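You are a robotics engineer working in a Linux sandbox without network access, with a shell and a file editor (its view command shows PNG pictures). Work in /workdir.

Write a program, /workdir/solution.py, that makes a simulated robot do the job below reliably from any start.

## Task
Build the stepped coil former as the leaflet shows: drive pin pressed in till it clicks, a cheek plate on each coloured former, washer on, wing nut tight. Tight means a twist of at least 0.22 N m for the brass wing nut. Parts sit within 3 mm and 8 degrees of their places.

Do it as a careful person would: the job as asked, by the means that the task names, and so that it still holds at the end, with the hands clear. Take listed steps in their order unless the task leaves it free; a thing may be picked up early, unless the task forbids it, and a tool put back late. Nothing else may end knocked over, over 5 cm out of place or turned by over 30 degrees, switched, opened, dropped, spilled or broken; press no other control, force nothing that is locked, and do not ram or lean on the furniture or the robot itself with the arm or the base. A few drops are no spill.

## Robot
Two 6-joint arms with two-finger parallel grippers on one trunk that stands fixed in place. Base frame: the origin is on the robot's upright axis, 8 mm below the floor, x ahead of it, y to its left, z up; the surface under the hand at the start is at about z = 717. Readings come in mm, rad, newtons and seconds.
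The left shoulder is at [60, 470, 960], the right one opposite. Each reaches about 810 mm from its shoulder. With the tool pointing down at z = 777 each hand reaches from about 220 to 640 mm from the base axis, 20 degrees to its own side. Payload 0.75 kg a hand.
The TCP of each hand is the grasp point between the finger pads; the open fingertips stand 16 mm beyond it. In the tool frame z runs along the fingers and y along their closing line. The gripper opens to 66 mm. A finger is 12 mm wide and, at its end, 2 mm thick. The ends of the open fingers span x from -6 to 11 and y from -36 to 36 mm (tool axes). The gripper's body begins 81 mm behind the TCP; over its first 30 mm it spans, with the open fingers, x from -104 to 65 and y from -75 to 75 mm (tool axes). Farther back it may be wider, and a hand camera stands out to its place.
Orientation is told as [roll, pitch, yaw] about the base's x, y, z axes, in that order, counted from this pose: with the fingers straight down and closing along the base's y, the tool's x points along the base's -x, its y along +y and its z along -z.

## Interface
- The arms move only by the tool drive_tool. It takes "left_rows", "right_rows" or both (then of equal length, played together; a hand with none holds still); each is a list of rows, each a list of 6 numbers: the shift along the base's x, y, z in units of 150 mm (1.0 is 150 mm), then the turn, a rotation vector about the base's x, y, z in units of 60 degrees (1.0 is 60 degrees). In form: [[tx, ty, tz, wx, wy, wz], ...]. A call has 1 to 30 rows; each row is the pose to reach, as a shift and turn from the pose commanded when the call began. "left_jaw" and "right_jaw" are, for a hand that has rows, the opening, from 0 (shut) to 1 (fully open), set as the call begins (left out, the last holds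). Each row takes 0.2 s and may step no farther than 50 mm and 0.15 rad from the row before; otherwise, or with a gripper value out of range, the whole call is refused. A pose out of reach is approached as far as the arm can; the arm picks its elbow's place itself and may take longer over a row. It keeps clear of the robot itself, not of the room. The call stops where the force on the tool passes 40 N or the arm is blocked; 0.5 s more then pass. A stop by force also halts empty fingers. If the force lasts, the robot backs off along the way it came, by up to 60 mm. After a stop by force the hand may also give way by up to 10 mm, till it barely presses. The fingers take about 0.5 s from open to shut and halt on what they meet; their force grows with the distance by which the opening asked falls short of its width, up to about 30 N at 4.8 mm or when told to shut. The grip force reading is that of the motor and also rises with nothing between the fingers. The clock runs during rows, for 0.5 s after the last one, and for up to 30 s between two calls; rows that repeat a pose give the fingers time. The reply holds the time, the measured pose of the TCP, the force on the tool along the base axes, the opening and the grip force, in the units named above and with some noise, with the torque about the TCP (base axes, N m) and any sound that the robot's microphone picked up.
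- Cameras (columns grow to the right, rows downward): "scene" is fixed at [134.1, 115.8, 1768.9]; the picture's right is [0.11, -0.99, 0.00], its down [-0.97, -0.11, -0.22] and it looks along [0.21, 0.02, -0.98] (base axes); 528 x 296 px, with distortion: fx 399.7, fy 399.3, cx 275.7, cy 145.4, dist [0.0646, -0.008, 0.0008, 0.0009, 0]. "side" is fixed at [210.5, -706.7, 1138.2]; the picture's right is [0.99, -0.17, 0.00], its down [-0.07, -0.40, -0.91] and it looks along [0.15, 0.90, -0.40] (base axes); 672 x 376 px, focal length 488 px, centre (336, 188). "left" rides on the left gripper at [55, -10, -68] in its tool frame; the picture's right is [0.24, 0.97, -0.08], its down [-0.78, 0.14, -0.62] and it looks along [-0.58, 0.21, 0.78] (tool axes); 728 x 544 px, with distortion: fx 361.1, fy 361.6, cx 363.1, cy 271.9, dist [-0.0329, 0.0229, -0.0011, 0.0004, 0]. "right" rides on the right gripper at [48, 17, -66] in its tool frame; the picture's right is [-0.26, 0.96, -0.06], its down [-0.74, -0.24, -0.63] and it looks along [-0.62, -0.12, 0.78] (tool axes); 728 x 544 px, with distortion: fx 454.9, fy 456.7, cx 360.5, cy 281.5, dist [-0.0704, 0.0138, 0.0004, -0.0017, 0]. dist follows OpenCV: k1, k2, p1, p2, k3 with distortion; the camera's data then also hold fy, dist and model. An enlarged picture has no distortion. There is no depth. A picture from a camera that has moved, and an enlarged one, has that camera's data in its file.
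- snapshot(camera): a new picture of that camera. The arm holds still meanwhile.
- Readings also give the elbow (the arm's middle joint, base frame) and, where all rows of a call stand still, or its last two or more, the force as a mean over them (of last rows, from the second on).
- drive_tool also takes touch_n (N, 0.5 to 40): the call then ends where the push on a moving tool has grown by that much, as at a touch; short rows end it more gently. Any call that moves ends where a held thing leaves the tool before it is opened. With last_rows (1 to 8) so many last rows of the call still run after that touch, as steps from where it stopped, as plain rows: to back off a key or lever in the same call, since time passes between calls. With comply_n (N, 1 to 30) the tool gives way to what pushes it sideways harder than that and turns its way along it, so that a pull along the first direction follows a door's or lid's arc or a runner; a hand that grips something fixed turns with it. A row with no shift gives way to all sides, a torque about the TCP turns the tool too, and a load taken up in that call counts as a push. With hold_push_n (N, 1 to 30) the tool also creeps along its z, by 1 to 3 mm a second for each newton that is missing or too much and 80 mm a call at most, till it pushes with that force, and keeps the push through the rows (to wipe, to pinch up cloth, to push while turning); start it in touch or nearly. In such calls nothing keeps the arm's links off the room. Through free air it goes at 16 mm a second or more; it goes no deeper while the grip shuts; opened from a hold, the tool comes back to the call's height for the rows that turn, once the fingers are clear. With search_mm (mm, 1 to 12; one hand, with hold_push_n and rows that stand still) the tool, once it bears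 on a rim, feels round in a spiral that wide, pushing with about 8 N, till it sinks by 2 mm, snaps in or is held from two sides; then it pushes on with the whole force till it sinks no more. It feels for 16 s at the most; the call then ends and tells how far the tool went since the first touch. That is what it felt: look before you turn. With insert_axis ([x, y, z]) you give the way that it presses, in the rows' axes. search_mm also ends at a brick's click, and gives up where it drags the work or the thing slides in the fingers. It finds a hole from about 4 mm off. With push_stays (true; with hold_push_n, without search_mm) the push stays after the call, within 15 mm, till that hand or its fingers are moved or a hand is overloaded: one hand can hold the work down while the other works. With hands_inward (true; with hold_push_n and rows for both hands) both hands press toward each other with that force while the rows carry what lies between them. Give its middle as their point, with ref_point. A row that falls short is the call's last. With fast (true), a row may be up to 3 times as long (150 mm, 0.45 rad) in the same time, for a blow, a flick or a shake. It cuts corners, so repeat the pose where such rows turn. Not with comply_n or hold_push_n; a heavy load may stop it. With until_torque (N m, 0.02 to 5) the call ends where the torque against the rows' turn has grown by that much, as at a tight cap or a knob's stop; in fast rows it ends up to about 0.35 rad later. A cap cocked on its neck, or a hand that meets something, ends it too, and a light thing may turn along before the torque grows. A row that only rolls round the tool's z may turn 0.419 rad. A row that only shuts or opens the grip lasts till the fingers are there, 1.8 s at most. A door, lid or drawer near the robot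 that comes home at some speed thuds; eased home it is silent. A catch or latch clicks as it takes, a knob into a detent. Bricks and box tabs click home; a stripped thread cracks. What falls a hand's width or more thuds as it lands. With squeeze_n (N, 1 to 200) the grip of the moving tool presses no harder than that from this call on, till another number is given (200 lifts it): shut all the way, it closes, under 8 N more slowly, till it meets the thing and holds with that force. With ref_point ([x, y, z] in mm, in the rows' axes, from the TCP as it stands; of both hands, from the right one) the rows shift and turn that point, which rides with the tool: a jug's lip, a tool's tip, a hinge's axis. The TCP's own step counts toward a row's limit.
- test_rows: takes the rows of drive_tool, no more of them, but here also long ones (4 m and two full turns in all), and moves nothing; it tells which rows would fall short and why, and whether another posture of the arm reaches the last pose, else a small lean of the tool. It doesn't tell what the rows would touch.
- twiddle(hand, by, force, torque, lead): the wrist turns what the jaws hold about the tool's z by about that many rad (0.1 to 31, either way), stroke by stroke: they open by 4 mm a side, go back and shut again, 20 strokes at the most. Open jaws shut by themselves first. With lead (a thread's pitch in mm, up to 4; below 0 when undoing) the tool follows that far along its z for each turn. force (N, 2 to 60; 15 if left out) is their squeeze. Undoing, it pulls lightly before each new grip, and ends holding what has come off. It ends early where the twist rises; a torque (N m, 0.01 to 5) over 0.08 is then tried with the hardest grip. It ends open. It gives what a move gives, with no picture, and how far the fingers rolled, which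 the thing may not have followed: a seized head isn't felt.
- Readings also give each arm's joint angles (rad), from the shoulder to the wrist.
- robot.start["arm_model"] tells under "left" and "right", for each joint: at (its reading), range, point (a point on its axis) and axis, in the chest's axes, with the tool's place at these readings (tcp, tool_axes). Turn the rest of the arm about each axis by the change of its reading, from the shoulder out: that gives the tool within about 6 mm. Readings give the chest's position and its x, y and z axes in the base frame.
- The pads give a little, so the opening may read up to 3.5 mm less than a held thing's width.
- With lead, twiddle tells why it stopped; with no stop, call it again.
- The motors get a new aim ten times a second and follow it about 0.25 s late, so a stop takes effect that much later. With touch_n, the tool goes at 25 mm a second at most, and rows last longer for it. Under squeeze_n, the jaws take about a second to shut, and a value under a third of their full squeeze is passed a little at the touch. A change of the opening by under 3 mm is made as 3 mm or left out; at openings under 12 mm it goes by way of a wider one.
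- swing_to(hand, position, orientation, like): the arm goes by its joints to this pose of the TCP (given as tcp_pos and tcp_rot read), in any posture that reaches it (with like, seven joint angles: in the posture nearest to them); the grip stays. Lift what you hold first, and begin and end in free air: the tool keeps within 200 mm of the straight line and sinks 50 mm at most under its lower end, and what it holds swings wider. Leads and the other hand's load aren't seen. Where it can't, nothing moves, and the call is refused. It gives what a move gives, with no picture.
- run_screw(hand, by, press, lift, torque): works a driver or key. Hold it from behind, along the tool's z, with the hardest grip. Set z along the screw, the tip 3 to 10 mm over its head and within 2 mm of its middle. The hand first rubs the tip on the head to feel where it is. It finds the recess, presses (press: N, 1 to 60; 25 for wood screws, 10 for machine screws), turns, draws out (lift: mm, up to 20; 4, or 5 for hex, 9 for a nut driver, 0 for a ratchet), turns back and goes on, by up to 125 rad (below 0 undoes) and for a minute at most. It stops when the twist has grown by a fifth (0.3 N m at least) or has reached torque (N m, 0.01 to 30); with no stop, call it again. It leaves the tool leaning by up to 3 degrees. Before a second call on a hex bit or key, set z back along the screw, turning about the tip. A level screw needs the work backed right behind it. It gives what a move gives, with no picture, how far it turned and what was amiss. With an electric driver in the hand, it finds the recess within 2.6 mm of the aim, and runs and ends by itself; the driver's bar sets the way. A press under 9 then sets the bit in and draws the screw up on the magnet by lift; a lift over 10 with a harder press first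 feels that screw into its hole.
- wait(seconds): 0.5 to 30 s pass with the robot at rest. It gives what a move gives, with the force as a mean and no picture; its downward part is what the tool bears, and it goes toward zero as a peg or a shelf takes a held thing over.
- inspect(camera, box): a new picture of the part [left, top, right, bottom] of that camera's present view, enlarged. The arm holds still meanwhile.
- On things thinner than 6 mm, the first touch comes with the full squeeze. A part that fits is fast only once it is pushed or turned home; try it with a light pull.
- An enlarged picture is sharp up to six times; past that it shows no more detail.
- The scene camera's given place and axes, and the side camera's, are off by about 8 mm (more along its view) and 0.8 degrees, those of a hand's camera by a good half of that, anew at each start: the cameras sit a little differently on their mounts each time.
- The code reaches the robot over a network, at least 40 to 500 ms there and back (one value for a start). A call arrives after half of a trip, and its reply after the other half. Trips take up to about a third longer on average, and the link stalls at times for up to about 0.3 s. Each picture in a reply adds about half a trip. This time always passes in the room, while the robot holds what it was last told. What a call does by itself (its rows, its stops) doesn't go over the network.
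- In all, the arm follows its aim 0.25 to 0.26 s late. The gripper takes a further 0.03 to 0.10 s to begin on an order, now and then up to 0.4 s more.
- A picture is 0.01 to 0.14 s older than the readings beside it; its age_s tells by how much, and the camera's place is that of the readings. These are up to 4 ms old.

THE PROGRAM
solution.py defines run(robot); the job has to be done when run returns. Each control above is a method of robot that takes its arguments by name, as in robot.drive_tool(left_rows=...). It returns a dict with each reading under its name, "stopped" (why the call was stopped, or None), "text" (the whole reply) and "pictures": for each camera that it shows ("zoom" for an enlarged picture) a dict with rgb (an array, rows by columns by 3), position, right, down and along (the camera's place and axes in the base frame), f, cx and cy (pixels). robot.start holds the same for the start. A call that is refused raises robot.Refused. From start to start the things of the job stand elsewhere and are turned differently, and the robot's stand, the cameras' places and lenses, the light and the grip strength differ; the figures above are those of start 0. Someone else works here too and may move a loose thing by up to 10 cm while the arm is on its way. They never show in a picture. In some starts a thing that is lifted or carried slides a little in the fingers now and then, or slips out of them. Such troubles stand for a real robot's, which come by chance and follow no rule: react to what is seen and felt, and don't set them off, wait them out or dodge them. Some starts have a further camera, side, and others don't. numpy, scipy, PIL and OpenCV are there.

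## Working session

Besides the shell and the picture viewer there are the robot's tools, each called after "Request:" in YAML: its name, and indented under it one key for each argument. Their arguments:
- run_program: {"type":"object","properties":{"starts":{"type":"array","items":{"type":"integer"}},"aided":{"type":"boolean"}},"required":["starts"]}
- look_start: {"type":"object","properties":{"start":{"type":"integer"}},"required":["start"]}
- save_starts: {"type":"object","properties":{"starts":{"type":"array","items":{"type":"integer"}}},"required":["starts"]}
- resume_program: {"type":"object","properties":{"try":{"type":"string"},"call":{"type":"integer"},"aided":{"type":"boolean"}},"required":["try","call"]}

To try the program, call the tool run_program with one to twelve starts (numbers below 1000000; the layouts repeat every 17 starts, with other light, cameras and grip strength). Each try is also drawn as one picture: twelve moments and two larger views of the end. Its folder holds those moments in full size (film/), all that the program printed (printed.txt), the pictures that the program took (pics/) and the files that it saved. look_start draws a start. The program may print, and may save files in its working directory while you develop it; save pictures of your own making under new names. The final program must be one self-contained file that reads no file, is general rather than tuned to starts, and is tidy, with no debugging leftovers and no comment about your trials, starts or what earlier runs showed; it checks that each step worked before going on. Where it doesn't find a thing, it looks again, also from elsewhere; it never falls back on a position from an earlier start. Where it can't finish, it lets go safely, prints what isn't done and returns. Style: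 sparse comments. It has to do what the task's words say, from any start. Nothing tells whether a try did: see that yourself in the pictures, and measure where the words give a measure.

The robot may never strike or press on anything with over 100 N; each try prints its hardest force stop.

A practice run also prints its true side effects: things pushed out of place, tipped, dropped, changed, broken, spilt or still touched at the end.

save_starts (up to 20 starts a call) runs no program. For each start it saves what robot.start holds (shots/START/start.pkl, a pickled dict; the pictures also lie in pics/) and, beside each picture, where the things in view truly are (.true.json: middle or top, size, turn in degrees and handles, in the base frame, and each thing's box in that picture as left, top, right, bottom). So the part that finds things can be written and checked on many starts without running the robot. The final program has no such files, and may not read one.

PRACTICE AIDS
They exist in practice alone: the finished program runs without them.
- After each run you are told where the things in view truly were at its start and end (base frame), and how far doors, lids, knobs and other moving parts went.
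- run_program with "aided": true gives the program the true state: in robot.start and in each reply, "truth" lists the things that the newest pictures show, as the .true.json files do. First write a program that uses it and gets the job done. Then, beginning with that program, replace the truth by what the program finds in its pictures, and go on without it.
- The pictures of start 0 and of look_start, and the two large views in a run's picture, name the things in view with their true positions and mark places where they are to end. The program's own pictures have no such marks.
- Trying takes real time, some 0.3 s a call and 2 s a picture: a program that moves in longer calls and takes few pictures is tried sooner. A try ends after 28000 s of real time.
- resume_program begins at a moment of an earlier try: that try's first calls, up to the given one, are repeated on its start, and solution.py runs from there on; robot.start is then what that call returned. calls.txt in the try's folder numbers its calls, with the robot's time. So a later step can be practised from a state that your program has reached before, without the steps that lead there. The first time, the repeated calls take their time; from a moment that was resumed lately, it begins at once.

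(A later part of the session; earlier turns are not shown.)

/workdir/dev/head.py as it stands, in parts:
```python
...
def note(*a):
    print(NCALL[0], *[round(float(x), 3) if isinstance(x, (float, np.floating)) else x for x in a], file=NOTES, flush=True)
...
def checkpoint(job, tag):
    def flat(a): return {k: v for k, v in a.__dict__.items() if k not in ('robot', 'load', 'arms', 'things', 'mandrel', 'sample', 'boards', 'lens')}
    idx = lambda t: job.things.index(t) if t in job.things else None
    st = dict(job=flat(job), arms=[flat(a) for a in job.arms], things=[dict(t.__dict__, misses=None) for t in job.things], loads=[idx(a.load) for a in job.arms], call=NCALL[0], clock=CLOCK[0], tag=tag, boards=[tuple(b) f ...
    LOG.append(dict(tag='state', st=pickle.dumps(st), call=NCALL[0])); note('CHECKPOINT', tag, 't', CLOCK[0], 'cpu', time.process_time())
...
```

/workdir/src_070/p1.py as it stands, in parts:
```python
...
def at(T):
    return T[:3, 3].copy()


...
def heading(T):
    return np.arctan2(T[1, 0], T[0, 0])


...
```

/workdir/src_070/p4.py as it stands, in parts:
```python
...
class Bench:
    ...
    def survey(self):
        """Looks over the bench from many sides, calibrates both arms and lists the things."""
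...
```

```bash
cd /workdir && sed -n 1,300p src/p6.py
```

```text
# ---------------------------------------------------------------- the job

STEPS = ('pin', *(kind for former in FORMERS for kind in (former, 'cheek')), 'washer', 'nut')
TIGHT = 0.4


class Course:
    """The upright line along which a held thing goes home; heights count from where it enters."""

    def __init__(self, job, arm):
        kind, self.arm, self.mandrel = arm.load.kind, arm, job.mandrel
        cost, spin = job.best_spin(arm, kind, inv(arm.held))
        if cost > 8:
            raise Trouble(f'the {NAMES[kind]} cannot be set in place as it is held')
        entry = (SIZES[kind][3] + (kind != 'pin') * POST_TOP) * job.scale
        home = job.seat(kind)[2, 3] - entry
        self.entry = shift(z=-home) @ job.seat(kind) @ spin
        self.foot, self.aside = -SIZES[kind][3] * job.scale * UP, np.zeros(3)
        overhang = self.foot[2] - carry(inv(arm.held), finger_corners(arm.width, 1, 0))[:, 2].min()
        self.end = home + (kind != 'cheek') * max(overhang, 0)

    def hand(self, height, x=0.0, y=0.0, yaw=0.0):
        return self.mandrel.pose @ self.entry @ shift(*self.aside + [x, y, height]) @ turn(z=yaw) @ inv(self.arm.held)

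    def where(self):
        return carry(inv(self.mandrel.pose @ self.entry) @ self.arm.pose() @ self.arm.held, self.foot) - self.foot

    def height(self):
        return self.where()[2]

    def entered(self, least):
        depth = -self.height()
        return depth > least and norm(self.where()[:2]) < min(depth, 4)

    def touch_off(self, y):
        """Finds how far the load reaches out of the fingers, by setting it on the flat beside the entry."""
        self.arm.move(self.hand(10, y=y), 8)
        self.arm.move(self.hand(3, y=y), 5)
        for _ in range(5):
            self.arm.move(self.hand(-4, y=y), 2, pressing=True)
            height = self.height()
            note('   touch', self.where(), self.arm.force)  #DEV
            self.arm.held = self.arm.held @ shift(z=-height)
            if height > -1.5:
                return
        raise Trouble(f'the {NAMES[self.arm.load.kind]} does not reach the mandrel')

    def offer(self, attempt, gap, push):
        """Lines the load up and sets it on; later attempts aim a little to each side in turn."""
        self.aside = (attempt > 2) * np.array([np.cos(2.5 * attempt), np.sin(2.5 * attempt), 0])
        self.arm.settle(self.hand(gap), 0.6, 5, carry(self.arm.held, self.foot))
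        self.before = self.where()  #DEV
        self.arm.move(self.hand(-push), 2, pressing=True)
        note('   offered', self.where(), self.arm.force)  #DEV

    def press(self, force, then=()):
        self.arm.press(self.hand(self.height()), force, then)

    def stir(self, radius, sway=0.0):
        """Rubs the load round in small circles under a light push."""
        circles = [(radius * np.cos(0.9 * k), radius * np.sin(0.9 * k), sway * np.sin(k * PI / 10)) for k in range(20)]
        self.press(4, [self.hand(self.height(), *aside) for aside in circles + [()]])


class Job(Handler):
    @property
    def main(self):
        """The arm on the cheek plates' side, which has to reach the mandrel with ease."""
        return min(self.arms, key=lambda arm: arm.distance(self.boards[1].pose))

    def build(self):
        for thing in self.things:
            if not thing.known and thing.kind in NAMES:
                with suppress(Missing):
                    self.find(thing)
        for kind in STEPS[len(self.stack):]:
            thing = min(self.every(kind), key=lambda t: (not t.known, apart(t.pose, self.mandrel.pose)))
            self.persist(thing)
            self.things.remove(thing)
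            self.stack += (kind,)
            checkpoint(self, kind)  #DEV

    def persist(self, thing, tries=10):
        for attempt in range(tries):
            try:
                if attempt:
                    self.recover(thing, regrip=attempt % 2 == 0)
                for sought in (self.mandrel, thing):
                    if not sought.known:
                        self.find(sought)
                if attempt or not self.stack:
                    self.draw_near()
                return self.install(thing)
            except Trouble as trouble:
                note('TROUBLE', trouble)  #DEV
                if attempt == tries - 1 or isinstance(trouble, Missing):
                    raise

    def holder(self):
        return next((arm for arm in self.arms if arm.load), None)

    def rise(self, arm):
        rise = self.cruise(arm) - arm.pose()[2, 3]
        if not arm.load and rise > 8:
            arm.jaws(arm.width + 14)
        while rise > 8 and arm.joints(shift(z=rise) @ arm.pose()) is None:
            rise -= 10
        if rise > 8:
            arm.move(shift(z=rise) @ arm.pose(), 8)

    def recover(self, thing, regrip):
        """Backs away and finds out anew where things are."""
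        for arm in self.arms:
            self.rise(arm)
        arm, self.mandrel.known = self.holder(), False
        thing.known = bool(arm)
        self.find(self.mandrel)
        if arm and thing.form != 'pin' and (regrip or thing.form == 'lying pin'):
            self.put_down(arm, self.main)

    def install(self, thing):
        if not self.holder() and not self.started(thing):
            self.fetch(thing)
        if self.holder():
            self.set_in_place(self.holder())
        if thing.kind == 'pin':
            self.press_pin(self.nearest())
            self.straighten_pin(self.nearest())
        elif thing.kind == 'nut':
            self.turn_nut(self.nearest(), thing)

    def nearest(self):
        return min(self.arms, key=lambda arm: arm.distance(self.mandrel.pose))

    def started(self, thing):
        """Whether a plate lies in its place, or the pin or nut has begun to go into its own."""
        T = inv(self.mandrel.pose @ self.seat(thing.kind)) @ thing.pose
        aside, above = {'pin': (9, 11), 'nut': (2.5, 12)}.get(thing.kind, (2.8, 2))
        return norm(T[:2, 3]) < aside and -3 < T[2, 3] < above and lean(T) < 0.15

    def better_place(self):
        """The shift that brings the mandrel to where the arms can work on it, if it stands too far."""
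        mandrel, second = self.mandrel, self.other(self.main)
        beyond = [np.inf if second.load else self.main.distance(pin.pose) - COMFORT for pin in self.every('pin')]
        need = max([60] + beyond)

        def excess(T):
            return max(self.main.distance(T) - COMFORT, 0) + 0.8 * np.clip(second.distance(T) - COMFORT, 0, need)

        def room(T):
            return outside(carry(inv(T), clutter), *np.array(SIZES['mandrel'][:3]) * self.scale).min()

        if excess(mandrel.pose) < 15 or len(self.stack) > 5:
            return None
        clutter, moves = self.clutter(mandrel), [(excess(mandrel.pose) - 15, None)]
        least = min(room(mandrel.pose) - 2, 6)
        for angle in np.arange(48) * PI / 24:
            for distance in range(10, 280, 10):
                move = shift(distance * np.cos(angle), distance * np.sin(angle))
                T = move @ mandrel.pose
                if room(T) < least or T[0, 3] < 290 or not self.over_table(T, 65):
                    break
                moves.append((excess(T) + distance / 12 + max(15 - room(T), 0) / 2, move))
        return min(moves, key=lambda item: item[0])[1]

    def draw_near(self):
        """Slides the mandrel by its post to a better place."""
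        def cost(plan):
            across_pin = bool(self.stack) * abs(plan.spin[1, 0])
            return plan.cost + plan.arm.strain(move @ mandrel.pose @ plan.spin @ plan.grip) + 3 * across_pin

        mandrel = self.mandrel
        for _ in range(3):
            move = self.better_place()
            plans = [] if move is None else self.plans(mandrel, lambda _, grip: self.near_post(mandrel.pose @ grip, 20))
            plan = self.choose(mandrel, [plan._replace(cost=cost(plan)) for plan in plans])
            if plan is None:
                return
            note('DRAG', at(move))  #DEV
            riders = {pin: inv(mandrel.pose) @ pin.pose for pin in self.every('pin') if self.started(pin)}
            self.drag(plan, at(move))
            for pin, T in riders.items():
                pin.pose = mandrel.pose @ T

    def drag(self, plan, way):
        """Pulls the mandrel along, leading it by as much as the soft arm trails."""
        arm, mandrel = plan.arm, self.mandrel
        self.grasp(mandrel, plan)
        start, lag = arm.pose(), np.zeros(3)
        for part in [*np.linspace(0, 1, int(norm(way) / 15) + 2)[1:], 1, 1]:
            aim = shift(*part * way + lag) @ start
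            reply = arm.move(aim, 5, pressing=True)
            note('drag', gap6(arm.pose(), start)[:3], lag, arm.force, arm.width)  #DEV
            if reply['stopped'] or arm.width < 3 or apart(arm.pose(), shift(*way) @ start) < 4:
                break
            lag = (at(aim) - at(arm.pose())) * [1, 1, 0]
            lag = unit(lag) * min(norm(lag), 45)
        arm.press(arm.pose(), 0)
        mandrel.pose, mandrel.known = shift(*gap6(arm.pose(), start)[:2]) @ mandrel.pose, False
        self.rise(arm)
        self.find(mandrel)

    def stand_up(self, nut):
        """Takes a lying nut by its wing tips, tilts it, and drags its rim on the table till it stands."""
        def tilts(plan):
            """The hand's tilt that would set the nut upright, and as much of it as the table allows."""
            x, _, z = (inv(nut.grip_frame() @ plan.spin @ plan.grip) @ nut.pose @ ON_SIDE)[:3, 2]
            return np.arctan2(x, -z), np.clip(np.arctan2(x, -z), -0.55, 0.72)

        plans = [plan._replace(cost=plan.cost - 3 * lean(plan.grip) + 5 * min(np.ptp(tilts(plan)), 1.5))
                 for plan in self.plans(nut, lambda *_: 0)]
        plan = self.choose(nut, plans) or self.choose(nut, plans, 0)
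        if plan is None:
            raise Trouble('the wing nut cannot be reached')
        note('STAND', np.array(tilts(plan)))  #DEV
        arm, tilt = plan.arm, tilts(plan)[1]
        self.take(nut, plan)
        nut.form, arm.held = 'nut', inv(self.grip('wings', tilt))
        self.put_down(arm, arm, -36 * np.sign(tilt))
        self.find(nut)
        if nut.form != 'nut':
            raise Trouble('the wing nut lies on its side')

    def pick_up(self, pin):
        """Takes a lying pin by one end; where it lies badly, it is first laid in a better place."""
        def onward(arm, grip):
            return self.best_spin(arm, 'pin', inv(upright) @ grip)[0]

        def take(plans):
            plan = self.choose(pin, plans) or self.choose(pin, plans, 0)
            if plan is None:
                raise Trouble('the drive pin cannot be reached')
            self.take(pin, plan)
            return plan.arm

        upright = shift(-47 * self.scale) @ turn(y=-PI / 2)
        taker = min(self.arms, key=lambda arm: onward(arm, self.grip(pin.form, *BY_END)) + arm.distance(pin.pose) / 100)
        if lean(pin.pose) > 0.1 or not self.handy(taker, pin, pin.pose):
            self.put_down(take(self.plans(pin, lambda *_: 0, ways=product(TILTS, (0, 15, -15)))), taker)
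            self.find(pin)
        if pin.form != 'lying pin':
            raise Trouble('the drive pin does not lie where it was put')
        arm = take(self.plans(pin, onward, ways=[BY_END]))
        pin.form, arm.held = 'pin', between_pads(arm.held @ upright)

    def fetch(self, thing, margin=10):
        """Takes a thing; where that is easier, it is first moved to a handier place."""
        def onward(arm, grip):
            cost = self.best_spin(arm, thing.kind, grip)[0]
            return cost if cost < 6.5 else np.inf

        def detour(arm, _):
            return rest + (4 if arm is nearest else 1.5)

        if thing.form == 'lying pin':
            return self.pick_up(thing)
        if thing.form == 'lying nut':
            self.stand_up(thing)
        nearest, plan = self.nearest(), self.choose(thing, self.plans(thing, onward), margin)
        if thing.kind != 'pin' and (plan is None or plan.cost > 2.2):
            rest = min(onward(nearest, self.grip(thing.kind, tilt)) + 4 * abs(tilt) for tilt in TILTS)
            plans = self.plans(thing, detour)
            if plan is None and thing.kind == 'nut':
                plans += self.plans(thing, detour, 'wings')
            passing = self.choose(thing, [p for p in plans if plan is None or p.cost < plan.cost], margin)
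            if passing:
                self.take(thing, passing)
                self.put_down(passing.arm, nearest)
                plan = self.choose(thing, self.plans(thing, onward), margin)
        if plan:
            self.take(thing, plan)
        elif margin:
            self.fetch(thing, 0)
        else:
            raise Trouble(f'the {NAMES[thing.kind]} cannot be reached')

    def witness(self, arm):
        """The other hand's picture of the pin's hole, across this hand's view and placed by the mandrel in it."""
        def bearing(T):
            return unit(at(inv(mandrel @ self.seat('pin')) @ T) * [1, 1, 0])

        other, mandrel = self.other(arm), self.mandrel.pose
        views = [self.viewpoint(other, at(mandrel), roll, 440, tilts=[-0.5]) for roll in np.linspace(-1.6, 1.6, 17)]
        views = [T for T in views if T is not None and bearing(T)[0] > -0.9
                 and min(apart(T, arm.pose() @ shift(z=z)) for z in (0, -100)) > 230]
        if not views:
            return []
        own = bearing(arm.pose() @ arm.mount)
        view = min(views, key=lambda T: (bearing(T) @ own) ** 2 + apart(T, other.pose()) / 2000)
        if norm(at(other.pose()) - at(view)) > 30:
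            other.travel(view, self.cruise(other), opening=OPEN)
        pic = other.look(carry(mandrel, [10, 0, 35]))
        for hand in self.arms:
            hand.cover_fingers(pic)
        f = fit([pic], self.shape('mandrel'), mandrel, (5, 5, 5, 0.005, 0.005, 0.01), 5)
        note('witness', f.quality, f.shown, gap6(f.pose, mandrel) * [1, 1, 1, 57, 57, 57], bearing(view) @ bearing(arm.pose() @ arm.mount))  #DEV
        pic.cam = mandrel @ inv(f.pose) @ pic.cam
        return [pic] if f.quality > 0.55 else []
```

```bash
cd /workdir && sed -n 300,540p src/p6.py
```

```text
        return [pic] if f.quality > 0.55 else []

    def approach(self, arm, height):
        """Brings the load over the mandrel and looks at both."""
        pic = self.check_load(arm)
        course = Course(self, arm)
        self.go(arm, self.outlook(arm, course.hand(height), pic))
        self.refresh(self.mandrel, [self.check_load(arm)])
        return course

    def start_pin(self, arm):
        """Gets the pin's tip into its hole; it is measured beside the hole, where it shows best."""
        def measure():
            arm.move(course.hand(18, y=beside), 8)
            self.check_load(arm, self.witness(arm))

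        course = self.approach(arm, 60)
        beside = -np.copysign(10, inv(course.entry)[1, 3])
        arm.move(course.hand(30, y=beside), 15)
        for attempt in range(9):
            measure()
            course.touch_off(beside)
            measure()
            arm.move(course.hand(8), 5)
            course.offer(attempt, 3, 4)
            if not course.entered(5):
                course.stir(1.6)
            for force in (5, 7, 9):
                if force == 5 or course.height() < -1.2:
                    course.press(force)
                    note('   push', force, course.where())  #DEV
            if course.entered(5):
                course.press(0)
                self.check_load(arm, self.witness(arm), sunk=-course.height())
                note('SEEN pin', attempt, course.where())  #DEV
                if course.entered(4.5) and norm(course.where()[:2]) < 2:
                    return course
            note('TRY pin', attempt, course.before, course.where(), arm.force)  #DEV
            arm.move(shift(z=8 - course.height()) @ arm.pose(), 5)
        raise Trouble('the drive pin does not go into its hole')

    def start_on_post(self, arm):
        kind, course = arm.load.kind, self.approach(arm, 15)
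        push, least = (4.5, 1.2) if kind == 'nut' else (8, 4)
        for attempt in range(9):
            arm.move(course.hand(8), 5 if attempt else 15)
            self.check_load(arm)
            course.offer(attempt, 2.5, push)
            if kind == 'nut':
                self.check_load(arm)
            elif not course.entered(least):
                course.stir(1.6)
            note('TRY', kind, attempt, course.before, course.where(), arm.force)  #DEV
            if course.entered(least):
                return course
        raise Trouble(f'the {NAMES[kind]} does not go onto the post')

    def set_in_place(self, arm):
        thing = arm.load
        course = self.start_pin(arm) if thing.kind == 'pin' else self.start_on_post(arm)
        course.aside = np.zeros(3)
        if thing.kind not in ('pin', 'nut'):
            self.lower(arm, course)
        for force in {'pin': (0,), 'nut': (2, 0)}.get(thing.kind, (4, 0)):
            course.press(force)
        note('home', thing.kind, course.where(), course.end)  #DEV
        self.let_go(arm, 28 - course.height())
        if thing.kind not in ('pin', 'nut'):
            thing.pose = facing_like(self.mandrel.pose @ self.seat(thing.kind), thing.pose)
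            self.refresh(thing, [self.look(arm)], 0.42)
            if not self.started(thing):
                raise Trouble(f'the {NAMES[thing.kind]} does not lie in its place')

    def lower(self, arm, course):
        """Slides a plate down the post; where it catches, stirs it or lifts it and aims anew."""
        goal, catches = course.height(), 0
        while course.height() > course.end + 3:
            goal = max(min(goal, course.height()) - 14, course.end - 2)
            arm.move(course.hand(goal), 3, pressing=True)
            note('   down', goal, course.where(), arm.force)  #DEV
            if course.height() < max(goal + 4.5, course.end + 3):
                continue
            goal, catches = course.height(), catches + 1
            if catches > 5:
                raise Trouble(f'the {NAMES[arm.load.kind]} is stuck on the post')
            if catches % 2:
                course.stir(1.2, 0.03 + 0.02 * catches)
            else:
                arm.move(course.hand(goal + 7), 3, pressing=True)
                self.check_load(arm)
                arm.settle(course.hand(goal + 3), 0.5, 3, carry(arm.held, course.foot))
            note('STIR', catches, course.where(), arm.force)  #DEV

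    def over_pin(self, arm):
        """A function that gives the upright hand's pose with its fingertips at a point by the pin."""
        def hand(point, spin):
            return self.mandrel.pose @ shift(*point) @ spin @ DOWNWARD @ shift(-2.5, 0, -TIP)

        seat = at(self.seat('pin'))
        best = min(self.spins('cheek'), key=lambda spin: self.strain(arm, hand(seat, spin), 50) + spin[0, 0] / 4)
        return lambda point: hand(point, best)

    def pin_top(self, arm):
        """Where the top of the pin is in the mandrel's frame, as seen from two sides or more."""
        over, pics = self.mandrel.pose @ shift(PIN_X * self.scale, 0, 130), []
        views = sorted((over @ turn(z=yaw) @ shift(8) @ DOWNWARD for yaw in (0.9, 2.35, -2.35, -0.9)), key=arm.strain)
        self.make_way(arm, over)
        for pair in (views[:2], [T for T in views[2:] if arm.strain(T) < np.inf]):
            for T in pair:
                arm.travel(T, T[2, 3], opening=OPEN)
                pics.append(self.look(arm))
            self.refresh(self.mandrel, pics)
            f = self.pin_in_hole(pics)
            note('pin top', f.quality, f.shown, at(inv(self.mandrel.pose) @ f.pose) - at(self.seat('pin')))  #DEV
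            if f.quality > 0.78:
                break
        for pic in pics: show('pin top', pic, [(self.shape('pin'), f.pose)])  #DEV
        if f.quality < 0.6:
            raise Trouble('the drive pin does not stand in its hole')
        return at(inv(self.mandrel.pose) @ f.pose)

    def press_pin(self, arm):
        """Presses on the pin with the shut fingertips, harder and harder until it clicks."""
        if self.clicked():
            return
        top, seat = self.pin_top(arm), at(self.seat('pin'))
        hand = self.over_pin(arm)
        arm.move(hand(top + 25 * UP), opening=0, squeeze_n=200)
        arm.settle(hand(top + 2 * UP))
        arm.press(hand(top), 3)
        for force in (4, 6, 10, 14, 18, 22, 26, 30, 34):
            proud = (arm.pose() - hand(seat))[2, 3]
            note('press', force, gap6(arm.pose(), hand(seat))[:3], arm.force)  #DEV
            if self.clicked() or proud < -4 or arm.press(hand(seat + proud * UP), force)['stopped']:
                break
        arm.press(arm.pose(), 0)
        arm.move(hand(seat + 30 * UP), 8)
        if not self.clicked():
            raise Trouble('the drive pin has not clicked')

    def straighten_pin(self, arm):
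        seat, hand = at(self.seat('pin')), self.over_pin(arm)
        for attempt in range(6):
            top = self.pin_top(arm)
            if norm(top[:2] - seat[:2]) < 0.7 + 0.1 * attempt:
                return
            arm.move(hand(top + 25 * UP), opening=18)
            arm.settle(hand(top + 4 * UP), 1, 3)
            arm.move(hand(top - 8 * UP), 3)
            arm.jaws(0, squeeze_n=200)
            arm.settle(hand(seat - 8 * UP), 0.5, 5)
            note('straight', gap6(arm.pose(), hand(seat))[:3], arm.width)  #DEV
            arm.jaws(18)
            arm.move(shift(z=35) @ arm.pose(), 6)

    def see_nut(self, arm, nut):
        """Updates the pose of the nut on the post; returns its height over the washer."""
        pic, seat = self.look(arm), self.seat('nut')
        rest = copy(pic)
        rest.clear = pic.clear.copy()
        rest.cover(carry(inv(pic.cam) @ nut.pose, np.vstack([ring(16, z)[:, :3] for z in (5, -14)])))
        self.refresh(self.mandrel, [rest])
        guess = self.mandrel.pose @ shift(z=(inv(self.mandrel.pose) @ nut.pose)[2, 3])
        f = max((fit([pic], self.shape('nut'), guess @ turn(z=k * PI / 16), (0.3, 0.3, 1.5, 0.02, 0.02, 0.2), 2)
                 for k in range(16)), key=lambda f: f.quality)
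        note('NUT', f.quality, at(inv(self.mandrel.pose @ seat) @ f.pose), lean(f.pose) * 57, heading(inv(self.mandrel.pose) @ f.pose))  #DEV
        show('nut', pic, [(self.shape('nut'), f.pose)])  #DEV
        nut.pose = f.pose
        if f.quality < 0.5 or not self.started(nut):
            raise Trouble('the wing nut does not sit on the post')
        return (inv(self.mandrel.pose @ seat) @ f.pose)[2, 3]

    def turn_nut(self, arm, nut):
        """Pushes the wings round with the half open fingers, stroke by stroke."""
        def hand(yaw, offset=0.0, rise=0.0):
            place = shift(*at(self.mandrel.pose)[:2], nut.pose[2, 3] - 5 + rise)
            return place @ turn(z=yaw) @ DOWNWARD @ shift(-offset, 0, -TIP)

        def yaw_at(wrist):
            return heading(arm.pose() @ DOWNWARD) + arm.wrist() - wrist

        def risen():
            """The twists felt so far, less the wrist's own friction."""
            return np.array(twists) - np.percentile(twists, 35)

        def tight():
            return len(twists) > 3 and (risen()[-1] > TIGHT or min(risen()[-3:]) > 0.7 * TIGHT)

        twists = []
        self.go(arm, min((hand(k * PI / 4, rise=22) for k in range(8)), key=arm.strain), opening=OPEN, squeeze_n=200)
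        for _ in range(30):
            loose = self.see_nut(arm, nut) > 1.9
            start = (yaw_at(-2.7) - heading(nut.pose)) % PI - 2.7
            arm.settle(hand(yaw_at(arm.wrist()), rise=2), 2.5, 3)
            arm.roll(start)
            arm.settle(hand(yaw_at(start), 0 if loose else PAD_X), 0.8, 4)
            arm.jaws(28 * self.scale)
            if loose:
                arm.roll(min(start + 4.3, 2.75), until_torque=0.3)
                note('stroke', start, arm.wrist(), arm.twist, gap6(arm.pose(), hand(0))[:3], arm.width)  #DEV
            while not loose and arm.wrist() < 2.5 and not tight():
                step = 0.12 if twists and max(risen()) > 0.11 else 0.25
                if arm.move(hand(yaw_at(arm.wrist() + step), PAD_X), pressing=True)['stopped']:
                    raise Trouble('the fingers caught on the wing nut')
                twists.append(arm.twist)
                note('   twist', arm.wrist(), arm.twist, gap6(arm.pose(), hand(yaw_at(arm.wrist()), PAD_X))[:3], arm.width, arm.force)  #DEV
            arm.roll(arm.wrist() - 0.15)
            arm.jaws(OPEN)
            if tight():
                note('TIGHT', risen()[-5:])  #DEV
                if self.see_nut(arm, nut) > 1.2:
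                    raise Trouble('the wing nut binds above the washer')
                return
        raise Trouble('the wing nut does not get tight')

    def withdraw(self):
        """Sets down whatever is still held and takes both hands away."""
        for arm in sorted(self.arms, key=lambda arm: arm.pose()[2, 3]):
            with suppress(Trouble):
                self.rise(arm)
                if arm.load:
                    self.put_down(arm, arm)
            with suppress(Trouble):
                self.park(arm)


def run(robot):
    job = Job(robot)
    try:
        job.survey()
        job.build()
    except Trouble as trouble:
        print(f'Stopped: {trouble}. Not done:', ', '.join(NAMES[kind] for kind in STEPS[len(job.stack):]))
    finally:
        job.withdraw()
```

```bash
cd /workdir && cat dev/e21.py dev/e22.py dev/build.py dev/head.py && cat dev/lib.py dev/y1.py dev/tl.py && ls runs | tail -20
```

```text
def main(j):
    j.survey(); checkpoint(j, 'survey')
    note('table', j.table, 'scale', j.scale)
    for a in j.arms: note(a.side, 'error', a.error * 1000, 'mount', log6(inv(a.given_mount) @ a.mount))
    for t in j.things: note(t.kind, t.known, at(t.pose), np.degrees(heading(t.pose)))
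    send = Arm.send
    def spy(self, rows, opening=None, **o):
        r = send(self, rows, opening, **o); s = self.side
        note('  send', s, len(rows), opening, o, 'tip', carry(self.pose(), [0, 0, TIP]), 'w', self.width, 'F', r[s + '_force'], 'g', r[s + '_grasp_force'], r['stopped'])
        return r
    Arm.send = spy
    nut = j.every('nut')[0]
    j.stack = STEPS[:-1]
    try: j.fetch(nut)
    except Trouble as e: note('TROUBLE', e)
    j.stack = ()
    for a in j.arms: j.look(a)
    j.withdraw()
_run = run
def run(robot):
    _run(robot)
    raise RuntimeError('end of measurement; this build does not do the job')
def main(j):
    for a in j.arms: a.lead = np.zeros(6); a.heard = 'click'
    j.stack = STEPS[:8]
    cheeks = sorted(j.every('cheek'), key=lambda t: apart(t.pose, shift(357, 507)))
    j.things = [t for t in j.things if t.kind in ('mandrel', 'red', 'washer', 'nut', 'block') or t in cheeks[:2]]
    j.mandrel.pose = shift(305, 130, j.mandrel.pose[2, 3]) @ turn(z=0.7); j.mandrel.known = False
    t = cheeks[1]; t.pose = shift(280, 190, 740); t.known = False
    j.find(j.mandrel); j.find(t)
    send = Arm.send
    def spy(self, rows, opening=None, **o):
        r = send(self, rows, opening, **o); s = self.side
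        note('  send', s, len(rows), opening, o, 'tip', carry(self.pose(), [0, 0, TIP]), 'w', self.width, 'F', r[s + '_force'], 'g', r[s + '_grasp_force'], r['stopped'])
        return r
    Arm.send = spy
    note('cheek', t.pose, 'in mandrel', inv(j.mandrel.pose) @ t.pose, 'table', j.table)
    j.persist(t, 5); note('DONE'); print('DONE'); j.withdraw()
_run = run
def run(robot):
    _run(robot)
    raise RuntimeError('end of measurement; this build does not do the job')
import sys,glob,re
src=''.join(open(f).read() for f in sorted(glob.glob('/workdir/src/p[1-9].py')))
if sys.argv[1]=='final':
    src=''.join(l for l in src.splitlines(True) if '#DEV' not in l)
else:
    src+=open('/workdir/dev/head.py').read()+open(f'/workdir/dev/{sys.argv[1]}.py').read()
    if len(sys.argv)>2: open('/workdir/resume.txt','w').write(' '.join(sys.argv[2:]))
open('/workdir/solution.py','w').write(src); compile(src,'s','exec'); print(len(src.splitlines()),'lines')


import pickle, os, sys, time, traceback
np.set_printoptions(precision=2, suppress=True, linewidth=220)
LOG = []; NCALL = [0]; NOTES = open('notes.txt', 'w'); CLOCK = [0]
def note(*a):
    print(NCALL[0], *[round(float(x), 3) if isinstance(x, (float, np.floating)) else x for x in a], file=NOTES, flush=True)
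def log(tag, **k):
    if 'reply' in k: k['reply'] = {a: b for a, b in k['reply'].items() if a not in ('pictures', 'truth')}
    LOG.append(dict(tag=tag, call=NCALL[0], **k))
def show(tag, pic, items):
    im = pic.rgb[..., ::-1].astype(np.uint8).copy()
    for M, T in items:
        C = inv(pic.cam) @ T; L, _ = visible(pic, M, C)
        if len(L):
            for u in project(pic, L, C)[1]: cv2.circle(im, tuple(int(v) for v in np.round(u * 16)), 18, (255, 0, 255), -1, cv2.LINE_AA, 4)
    LOG.append(dict(tag='show', name=tag, call=NCALL[0], jpg=cv2.imencode('.jpg', im, [1, 80])[1], cam=pic.cam, clear=cv2.imencode('.png', pic.clear)[1], poses=[T for _, T in items]))
class Spy:
    def __init__(self, robot): self._r = robot; self.start = robot.start; self.Refused = robot.Refused
    def __getattr__(self, name):
        f = getattr(self._r, name)
        def call(**k):
            NCALL[0] += 1; r = f(**k); CLOCK[0] = r.get('clock', CLOCK[0])
            if r.get('stopped'): note('STOPPED', r['stopped'])
            for key in r:
                if 'sound' in key or 'hear' in key: note('SOUND', r[key])
            return r
        return call
def checkpoint(job, tag):
    def flat(a): return {k: v for k, v in a.__dict__.items() if k not in ('robot', 'load', 'arms', 'things', 'mandrel', 'sample', 'boards', 'lens')}
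    idx = lambda t: job.things.index(t) if t in job.things else None
    st = dict(job=flat(job), arms=[flat(a) for a in job.arms], things=[dict(t.__dict__, misses=None) for t in job.things], loads=[idx(a.load) for a in job.arms], call=NCALL[0], clock=CLOCK[0], tag=tag, boards=[tuple(b) for b in job.boards], lens=[dict(a.lens.__dict__, rgb=None, light=None) if tag == 'survey' else None for a in job.arms])
    LOG.append(dict(tag='state', st=pickle.dumps(st), call=NCALL[0])); note('CHECKPOINT', tag, 't', CLOCK[0], 'cpu', time.process_time())
def restore(robot, cls):
    run_, call = open('/workdir/resume.txt').read().split()
    st = pickle.loads([e for e in pickle.load(open(f'/workdir/runs/{run_}/log.pkl', 'rb')) if e['tag'] == 'state' and e['call'] == int(call)][-1]['st'])
    job = cls.__new__(cls); job.__dict__.update(st['job']); job.robot = robot; NCALL[0] = st['call']
    job.things = [Thing.__new__(Thing) for _ in st['things']]; job.arms = [Arm.__new__(Arm) for _ in st['arms']]
    for t, d in zip(job.things, st['things']): t.form = d['kind']; t.__dict__.update(d); t.misses = Counter()
    for a, d, k in zip(job.arms, st['arms'], st['loads']): a.moves_here = 0; a.heard = ''; a.__dict__.update(d); a.robot = robot; a.load = None if k is None else job.things[k]; q = a.q; a.read(robot.start); a.lead = a.lead + q - a.q
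    job.boards = [Board(*b) for b in st['boards']]
    for a, d in zip(job.arms, pickle.loads([e for e in pickle.load(open(f'/workdir/runs/{run_}/log.pkl', 'rb')) if e['tag'] == 'state'][0]['st'])['lens']): a.lens = Picture.__new__(Picture); a.lens.__dict__.update(d)
    return job
def run(robot):
    robot = Spy(robot)
    try:
        main(restore(robot, Job) if robot.start.get('clock', 1) > 0 else Job(robot))
    except Exception:
        note(traceback.format_exc()); print(traceback.format_exc()[-600:])
    finally:
        note('END t', CLOCK[0], 'cpu', time.process_time()); pickle.dump(LOG, open('log.pkl', 'wb'))
import sys,pickle,glob,time,os
for f in sorted(glob.glob('/workdir/src/p[1-9].py')): exec(compile(open(f).read(),f,'exec'))
from mont import mont
np.set_printoptions(precision=2,suppress=True,linewidth=200)
def draw(pic,items,im=None):
    im=pic.rgb[...,::-1].astype(np.uint8).copy() if im is None else im
    e=cv2.morphologyEx(pic.clear,cv2.MORPH_GRADIENT,np.ones((2,2)))>0; im[e]=(255,255,0)
    for M,T in items:
        C=inv(pic.cam)@T; L,_=visible(pic,M,C)
        if len(L):
          for u in project(pic,L,C)[1]: cv2.circle(im,tuple(int(v) for v in np.round(u*16)),20,(255,0,255),-1,cv2.LINE_AA,4)
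    return im
KIND={'mandrel':'mandrel','brown':'cheek','wide':'washer','drive':'pin','brass':'nut',**{k:k for k in FORMERS}}
def truth(tr,s=0.96):
    out=[]
    for t in tr:
        k=KIND.get(t['name'].split()[0])
        if k:
            z=t['foot_top_z'][0]+SIZES[k][3]*s if k in('mandrel','nut') else t['centre'][2]+SIZES[k][3]*s/2
            out.append((k,shift(*t['centre'][:2],z)@turn(z=np.radians(t['yaw'])),t.get('tilt')))
    return out
def tscale(tr):
    v=[t['size'][0]/130 for t in tr if t['name'].startswith('mandrel')]+[t['size'][0]/100 for t in tr if t['name'].startswith('brown')][:1]+[t['size'][0]/SIZES[t['name'].split()[0]][0] for t in tr if t['name'].endswith('former')]
    return float(np.mean(v))
def note(*a): print(*a)
def log(*a,**k): pass
def show(*a): pass
import json
def runpics(run):
    """(entry, Picture) for the shown pictures of a run, matched by content."""
    E=[e for e in pickle.load(open(f'/workdir/runs/{run}/log.pkl','rb')) if e['tag']=='show']
    fs=sorted(glob.glob(f'/workdir/runs/{run}/pics/*zoom.png')); th=np.array([cv2.resize(cv2.imread(f),(48,36),interpolation=cv2.INTER_AREA) for f in fs],float); out=[]
    for e in E:
        t=cv2.resize(cv2.imdecode(e['jpg'],1),(48,36),interpolation=cv2.INTER_AREA); f=fs[np.argmin(np.median(np.abs(th-t),(1,2,3))+0.1*np.abs(th-t).mean((1,2,3)))]
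        d=json.load(open(f[:-3]+'json')); d['rgb']=cv2.imread(f)[...,::-1]; p=Picture(d); p.cam=e['cam']; p.file=f
        if 'clear' in e: p.clear=cv2.imdecode(e['clear'],0)
        out.append((e,p))
    return out
class Fake:
    def __init__(s,k): s.start=pickle.load(open(f'/workdir/shots/{k}/start.pkl','rb'))
    def test_rows(s,**k): return {'text':''}
def jobat(run,tag=None):
    S=[pickle.loads(e['st']) for e in pickle.load(open(f'/workdir/runs/{run}/log.pkl','rb')) if e['tag']=='state']
    st=[s for s in S if tag in(None,s['tag'])][0]; j=Job(Fake(int(run.split('start')[1])%17)); j.__dict__.update(st['job'])
    j.things=[Thing(d['kind'],d['pose'],d.get('known',True)) for d in st['things']]
    for a,d in zip(j.arms,st['arms']): a.__dict__.update(d)
    j.make_way=lambda *a:None; j.boards=[Board(*b) for b in st.get('boards',[])]
    return j
from lib import *
def survey_pics(run):
    fs=sorted(glob.glob(f'/workdir/runs/{run}/pics/*zoom.png'),key=lambda f:int(os.path.basename(f).split('_')[0]))
    out=[]
    for f in fs[:20]:
        d=json.load(open(f[:-3]+'json')); d['rgb']=cv2.imread(f)[...,::-1]; p=Picture(d); p.file=f; out.append(p)
    return [[p for p in out if (p.f==out[0].f)==k][:10] for k in (True,False)]
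if __name__=='__main__':
    ims=[];labs=[]
    for run,k in (('067_start85',1),('037_start7',0)):
        j=jobat(run); a=j.arms[k]; pics=survey_pics(run)[k]; print(run,len(pics))
        mean=copy(pics[0]); mean.light=np.mean([p.light for p in pics],0); mean.cam=a.given_mount
        mean.rgb=np.clip(mean.light**(1/2.2)*255*1.8,0,255)
        slack=(10,10,10,.01,.01,.01)
        fits=[fit([mean],fingers(66),shift(x,y),slack,7) for x,y in product((-7,0,7),repeat=2)]
        for f in fits: print('  ',round(f.quality,2),round(f.shown,2),log6(f.pose)*[1,1,1,57,57,57])
        best=max(fits,key=lambda f:f.quality)
        g=a.given_mount@inv(shift(*a.error[12:15])@a.mount)
        f=fit([mean],fingers(66),g,(3,3,3,.01,.01,.01),3); print('  from kin',round(f.quality,2),log6(g)*[1,1,1,57,57,57],log6(f.pose)*[1,1,1,57,57,57])
        ims+=[draw(mean,[(fingers(66),best.pose)]),draw(mean,[(fingers(66),f.pose)])]; labs+=[run+' best',run+' kin']
    mont(ims,'/workdir/v/mountfit.png',2,1.2,labs)
import glob,os,json,sys
d='/workdir/runs/'+sys.argv[1]; lo=int(sys.argv[2])
ins=[l.split() for l in open(d+'/calls.txt') if 'inspect' in l]
ps=sorted((int(os.path.basename(p).split('_')[0]),p) for p in glob.glob(d+'/pics/*_zoom.json'))
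for l,(n,p) in zip(ins,ps):
    if n>=lo: print(f'c{l[0]} p{n}',[round(x) for x in json.load(open(p))['position']], end=' | ')
print()
066_start87
066_start90
066_start92
066_start94
066_start98
067_start85
068_start85
069_start85
070_start195
070_start196
070_start197
070_start198
070_start199
070_start200
070_start201
070_start202
070_start203
070_start204
070_start205
070_start85
```

```bash
cd /workdir && ls runs/070_start199 && cat runs/070_start199/printed.txt | tail -5 && sed -n 240,280p runs/070_start199/calls.txt | cut -c1-220
```

```text
calls.txt
film
film.png
pics
printed.txt
solution.py
Stopped: the blue former is nowhere to be seen. Not done: blue former, cheek plate, green former, cheek plate, yellow former, cheek plate, red former, cheek plate, washer, wing nut
240 540.0 s drive_tool
241 541.5 s drive_tool
242 543.0 s drive_tool
243 547.5 s drive_tool
244 547.8 s inspect
245 554.3 s drive_tool
246 554.5 s test_rows
247 557.4 s drive_tool
248 559.1 s drive_tool
249 559.3 s inspect
250 561.6 s drive_tool
251 561.8 s inspect
252 563.3 s drive_tool
253 564.6 s drive_tool
254 565.8 s drive_tool
255 567.7 s drive_tool
256 569.2 s drive_tool
257 570.9 s drive_tool
258 572.5 s drive_tool
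259 573.8 s drive_tool
260 575.3 s drive_tool
261 581.4 s drive_tool
262 582.6 s drive_tool
263 586.7 s drive_tool
264 586.9 s inspect
265 590.4 s drive_tool
266 590.6 s inspect
267 594.2 s drive_tool
268 594.5 s inspect
269 601.1 s drive_tool
270 601.3 s inspect
271 604.8 s drive_tool
272 605.0 s inspect
273 608.5 s drive_tool
274 608.7 s inspect
275 611.2 s drive_tool
276 611.4 s inspect
277 614.9 s drive_tool
278 615.1 s inspect
279 618.8 s drive_tool
280 619.0 s inspect
```

```bash
cd /workdir && cat > dev/e23.py <<'EOF'
def main(j):
    j.survey(); checkpoint(j, 'survey')
    note('table', j.table, 'scale', j.scale)
    for t in j.things: note(t.kind, t.known, at(t.pose), np.degrees(heading(t.pose)))
_run = run
def run(robot):
    _run(robot)
    raise RuntimeError('end of measurement; this build does not do the job')
EOF
python3 dev/build.py e23; python3 dev/tl.py 070_start199 280 | cut -c1-1500; python3 dev/tl.py 070_start201 255 | cut -c1-2500
```

```text
2025 lines
c244 p281 [290, -7, 934] | c249 p287 [312, -331, 873] | c251 p289 [311, -334, 828] | c264 p302 [268, -35, 1016] | c266 p305 [263, -69, 1019] | c268 p307 [319, -40, 1021] | c270 p309 [323, -354, 1023] | c272 p311 [318, -318, 1017] | c274 p313 [340, -291, 1021] | c276 p315 [440, -260, 1017] | c278 p317 [420, -285, 1020] | c280 p320 [423, -320, 1022] | c282 p322 [297, -460, 1024] | c284 p324 [305, -425, 1017] | c286 p326 [334, -406, 1022] | c288 p328 [220, -258, 1018] | c290 p330 [186, -271, 1014] | c293 p333 [228, -343, 1026] | c295 p335 [307, -327, 1019] | c297 p338 [299, -292, 1020] | c299 p340 [316, -263, 1020] | c301 p342 [456, -405, 1017] | c303 p344 [425, -424, 1022] | c305 p346 [417, -456, 1023] | c307 p348 [316, -187, 1020] | c309 p350 [296, -155, 1019] | c311 p352 [306, -120, 1018] | c313 p354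 [212, -407, 1020] | c315 p357 [184, -428, 1020] | c317 p359 [205, -549, 1013] | c319 p361 [430, -180, 1021] | c321 p363 [416, -146, 1019] | c323 p365 [432, -114, 1015] | c325 p367 [181, -131, 1019] | c327 p369 [224, -246, 1010] | c329 p371 [240, -188, 1021] | c334 p377 [300, 84, 1016] | c336 p379 [278, 69, 1016] | c338 p381 [274, 43, 1017] | c340 p383 [325, 41, 1009] | c342 p385 [345, 107, 1004] | c344 p387 [408, 138, 1006] | c346 p389 [218, 28, 1016] | c348 p391 [196, 17, 1015] | c350 p394 [185, -5, 1017] | c352 p396 [311, 132, 1018] | c354 p398 [309, 157, 1015] | c356 p400 [328, 176, 1016] | c358 p402 [444, 172, 1017] | c360 p404 [430, 152, 1016] | c362 p406 [434, 127, 1016] | 
c220 p255 [318, 300, 867] | c222 p258 [318, 298, 828] | c229 p265 [319, 299, 838] | c233 p269 [254, 61, 1015] | c235 p271 [245, 97, 1012] | c237 p273 [266, 126, 1012] | c239 p276 [268, 45, 1011] | c241 p278 [249, 21, 1013] | c243 p280 [252, -15, 1019] | c248 p285 [398, 47, 844] | c250 p287 [389, 43, 802] | c261 p299 [267, 125, 1010] | c263 p301 [247, 97, 1012] | c265 p303 [255, 62, 1019] | c267 p306 [257, -2, 1020] | c269 p308 [254, 30, 1013] | c271 p310 [274, 60, 1011] | c276 p315 [315, 50, 889] | c278 p317 [316, 49, 842] | c290 p330 [247, 70, 1019] | c292 p332 [240, 103, 1011] | c294 p334 [259, 132, 1012] | c296 p336 [271, 60, 1010] | c298 p338 [254, 29, 1014] | c300 p340 [256, -3, 1020] | c305 p346 [394, 35, 841] | c307 p348 [377, 33, 794] | c321 p363 [259, 132, 1009] | c323 p365 [239, 104, 1012] | c325 p367 [247, 68, 1020] | c327 p369 [257, 2, 1017] | c329 p371 [252, 32, 1015] | c331 p373 [272, 61, 1010] | c335 p377 [393, 34, 839] | c337 p379 [373, 34, 793] | c349 p392 [260, 132, 1010] | c351 p394 [239, 104, 1012] | c353 p396 [246, 69, 1020] | c355 p398 [254, -1, 1018] | c357 p400 [253, 35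, 1014] | c359 p403 [272, 64, 1012] | c363 p407 [392, 34, 837] | c365 p409 [374, 33, 795] | c379 p423 [258, 131, 1011] | c381 p426 [239, 104, 1013] | c383 p428 [247, 69, 1019] | c385 p430 [253, 1, 1022] | c387 p432 [255, 34, 1013] | c389 p434 [272, 62, 1011] | c397 p442 [293, 5, 883] | c399 p444 [297, 2, 844] | c414 p460 [246, 70, 1018] | c416 p462 [240, 103, 1012] | c418 p464 [258, 132, 1012] | c420 p466 [272, 61, 1009] | c422 p468 [251, 34, 1016] | c424 p470 [254, 0, 1020] | c431 p478 [394, 31, 838] | c433 p480 [373, 30, 795] | c445 p492 [258, 132, 1011] | c447 p494 [240, 104, 1012] | c449 p496 [247, 68, 1020] | c451 p499 [254, 0, 1018] | c453 p501 [253, 32, 1014] | c455 p503 [271, 61, 1010] | c463 p511 [296, 4, 887] | c465 p513 [295, 4, 841] | c480 p529 [248, 68, 1020] | c482 p531 [240, 104, 1011] | c484 p533 [258, 132, 1013] | c486 p535 [271, 60, 1010] | c488 p537 [252, 36, 1015] | c490 p539 [253, 0, 1020] | c497 p546 [391, 32, 837] | c499 p548 [374, 33, 792] | 
```

Request:
run_program:
  starts: [199,201]
  aided: true

```text
start 199: the program crashed; ended at 111 s after 44 calls; force stops 0; side effects: none; picture: runs/071_start199/film.png
truly, at the start (base frame, mm): mandrel foot middle [393.0, -32.0, 768.0], turned 160.0 degrees; white former middle [257.0, -185.0, 722.0], turned 176.0 degrees; brown cheek plate middle [438.0, 310.0, 727.0], turned -6.0 degrees; blue former middle [361.0, -333.0, 722.0], turned 6.0 degrees; brown cheek plate middle [428.0, 217.0, 727.0], turned -6.0 degrees; green former middle [356.0, -200.0, 722.0], turned -88.0 degrees; brown cheek plate middle [419.0, 125.0, 727.0], turned -6.0 degrees; yellow former middle [307.0, -390.0, 722.0], turned 174.0 degrees; brown cheek plate middle [303.0, 320.0, 727.0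], turned -173.0 degrees; red former middle [390.0, -266.0, 722.0], turned 179.0 degrees; brown cheek plate middle [300.0, 233.0, 727.0], turned 176.0 degrees; wide washer middle [287.0, 139.0, 727.0], turned 66.0 degrees; drive pin middle [254.0, -350.0, 761.0], turned 163.0 degrees; brass wing nut middle [225.0, -355.0, 727.0], turned 146.0 degrees; former board middle [309.0, -272.0, 723.0], turned -94.0 degrees; cheek board middle [363.0, 224.0, 717.0], turned -96.0 degrees
truly, at the end (base frame, mm): mandrel foot middle [393.0, -32.0, 768.0], turned 160.0 degrees; white former middle [257.0, -185.0, 722.0], turned 176.0 degrees; brown cheek plate middle [438.0, 310.0, 727.0], turned -6.0 degrees; blue former middle [361.0, -333.0, 722.0], turned 6.0 degrees; brown cheek plate middle [428.0, 217.0, 727.0], turned -6.0 degrees; green former middle [356.0, -200.0, 722.0], turned -88.0 degrees; brown cheek plate middle [419.0, 125.0, 727.0], turned -6.0 degrees; yellow former middle [307.0, -390.0, 722.0], turned 174.0 degrees; brown cheek plate middle [303.0, 320.0, 727.0], turned -173.0 degrees; red former middle [390.0, -266.0, 722.0], turned 179.0 degrees; brown cheek plate middle [300.0, 233.0, 727.0], turned 176.0 degrees; wide washer middle [287.0, 139.0, 727.0], turned 66.0 degrees; drive pin middle [254.0, -350.0, 761.0], turned 163.0 degrees; brass wing nut middle [225.0, -355.0, 727.0], turned 146.0 degrees; cheek board middle [363.0, 224.0, 717.0], turned -96.0 degrees; former board middle [309.0, -272.0, 723.0], turned -94.0 degrees
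Traceback (most recent call last):
  File "solution.py", line 2025, in run
    raise RuntimeError('end of measurement; this build does not do the job')
RuntimeError: end of measurement; this build does not do the job

start 201: the program crashed; ended at 112 s after 45 calls; force stops 0; side effects: none; picture: runs/071_start201/film.png
truly, at the start (base frame, mm): mandrel foot middle [340.0, 129.0, 762.0], turned 4.0 degrees; white former middle [361.0, -6.0, 716.0], turned 139.0 degrees; brown cheek plate middle [357.0, 493.0, 721.0], turned 2.0 degrees; blue former middle [260.0, -25.0, 716.0], turned 55.0 degrees; brown cheek plate middle [360.0, 405.0, 721.0], turned 2.0 degrees; green former middle [287.0, -240.0, 714.0], turned 81.0 degrees; brown cheek plate middle [364.0, 316.0, 721.0], turned 2.0 degrees; yellow former middle [356.0, -238.0, 709.0], turned -175.0 degrees; brown cheek plate middle [241.0, 489.0, 721.0], turned -18.0 degrees; red former middle [346.0, -72.0, 716.0], turned -171.0 degrees; brown cheek plate middle [241.0, 402.0, 721.0], turned 167.0 degrees; wide washer middle [243.0, 312.0, 720.0], turned 73.0 degrees; drive pin middle [293.0, -194.0, 754.0], turned -105.0 degrees; brass wing nut middle [236.0, -197.0, 721.0], turned 82.0 degrees; former board middle [319.0, -97.0, 717.0], turned -88.0 degrees; cheek board middle [300.0, 403.0, 711.0], turned -88.0 degrees
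truly, at the end (base frame, mm): mandrel foot middle [340.0, 129.0, 762.0], turned 4.0 degrees; white former middle [361.0, -6.0, 716.0], turned 139.0 degrees; brown cheek plate middle [357.0, 493.0, 721.0], turned 2.0 degrees; blue former middle [260.0, -25.0, 716.0], turned 55.0 degrees; brown cheek plate middle [360.0, 405.0, 721.0], turned 2.0 degrees; green former middle [287.0, -240.0, 714.0], turned 81.0 degrees; brown cheek plate middle [364.0, 316.0, 721.0], turned 2.0 degrees; yellow former middle [356.0, -238.0, 709.0], turned -175.0 degrees; brown cheek plate middle [241.0, 489.0, 721.0], turned -18.0 degrees; red former middle [346.0, -72.0, 716.0], turned -171.0 degrees; brown cheek plate middle [241.0, 402.0, 721.0], turned 167.0 degrees; wide washer middle [243.0, 312.0, 720.0], turned 73.0 degrees; drive pin middle [293.0, -194.0, 754.0], turned -105.0 degrees; brass wing nut middle [236.0, -197.0, 721.0], turned 82.0 degrees; former board middle [319.0, -97.0, 717.0], turned -88.0 degrees; cheek board middle [300.0, 403.0, 711.0], turned -88.0 degrees
Traceback (most recent call last):
  File "solution.py", line 2025, in run
    raise RuntimeError('end of measurement; this build does not do the job')
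RuntimeError: end of measurement; this build does not do the job
```

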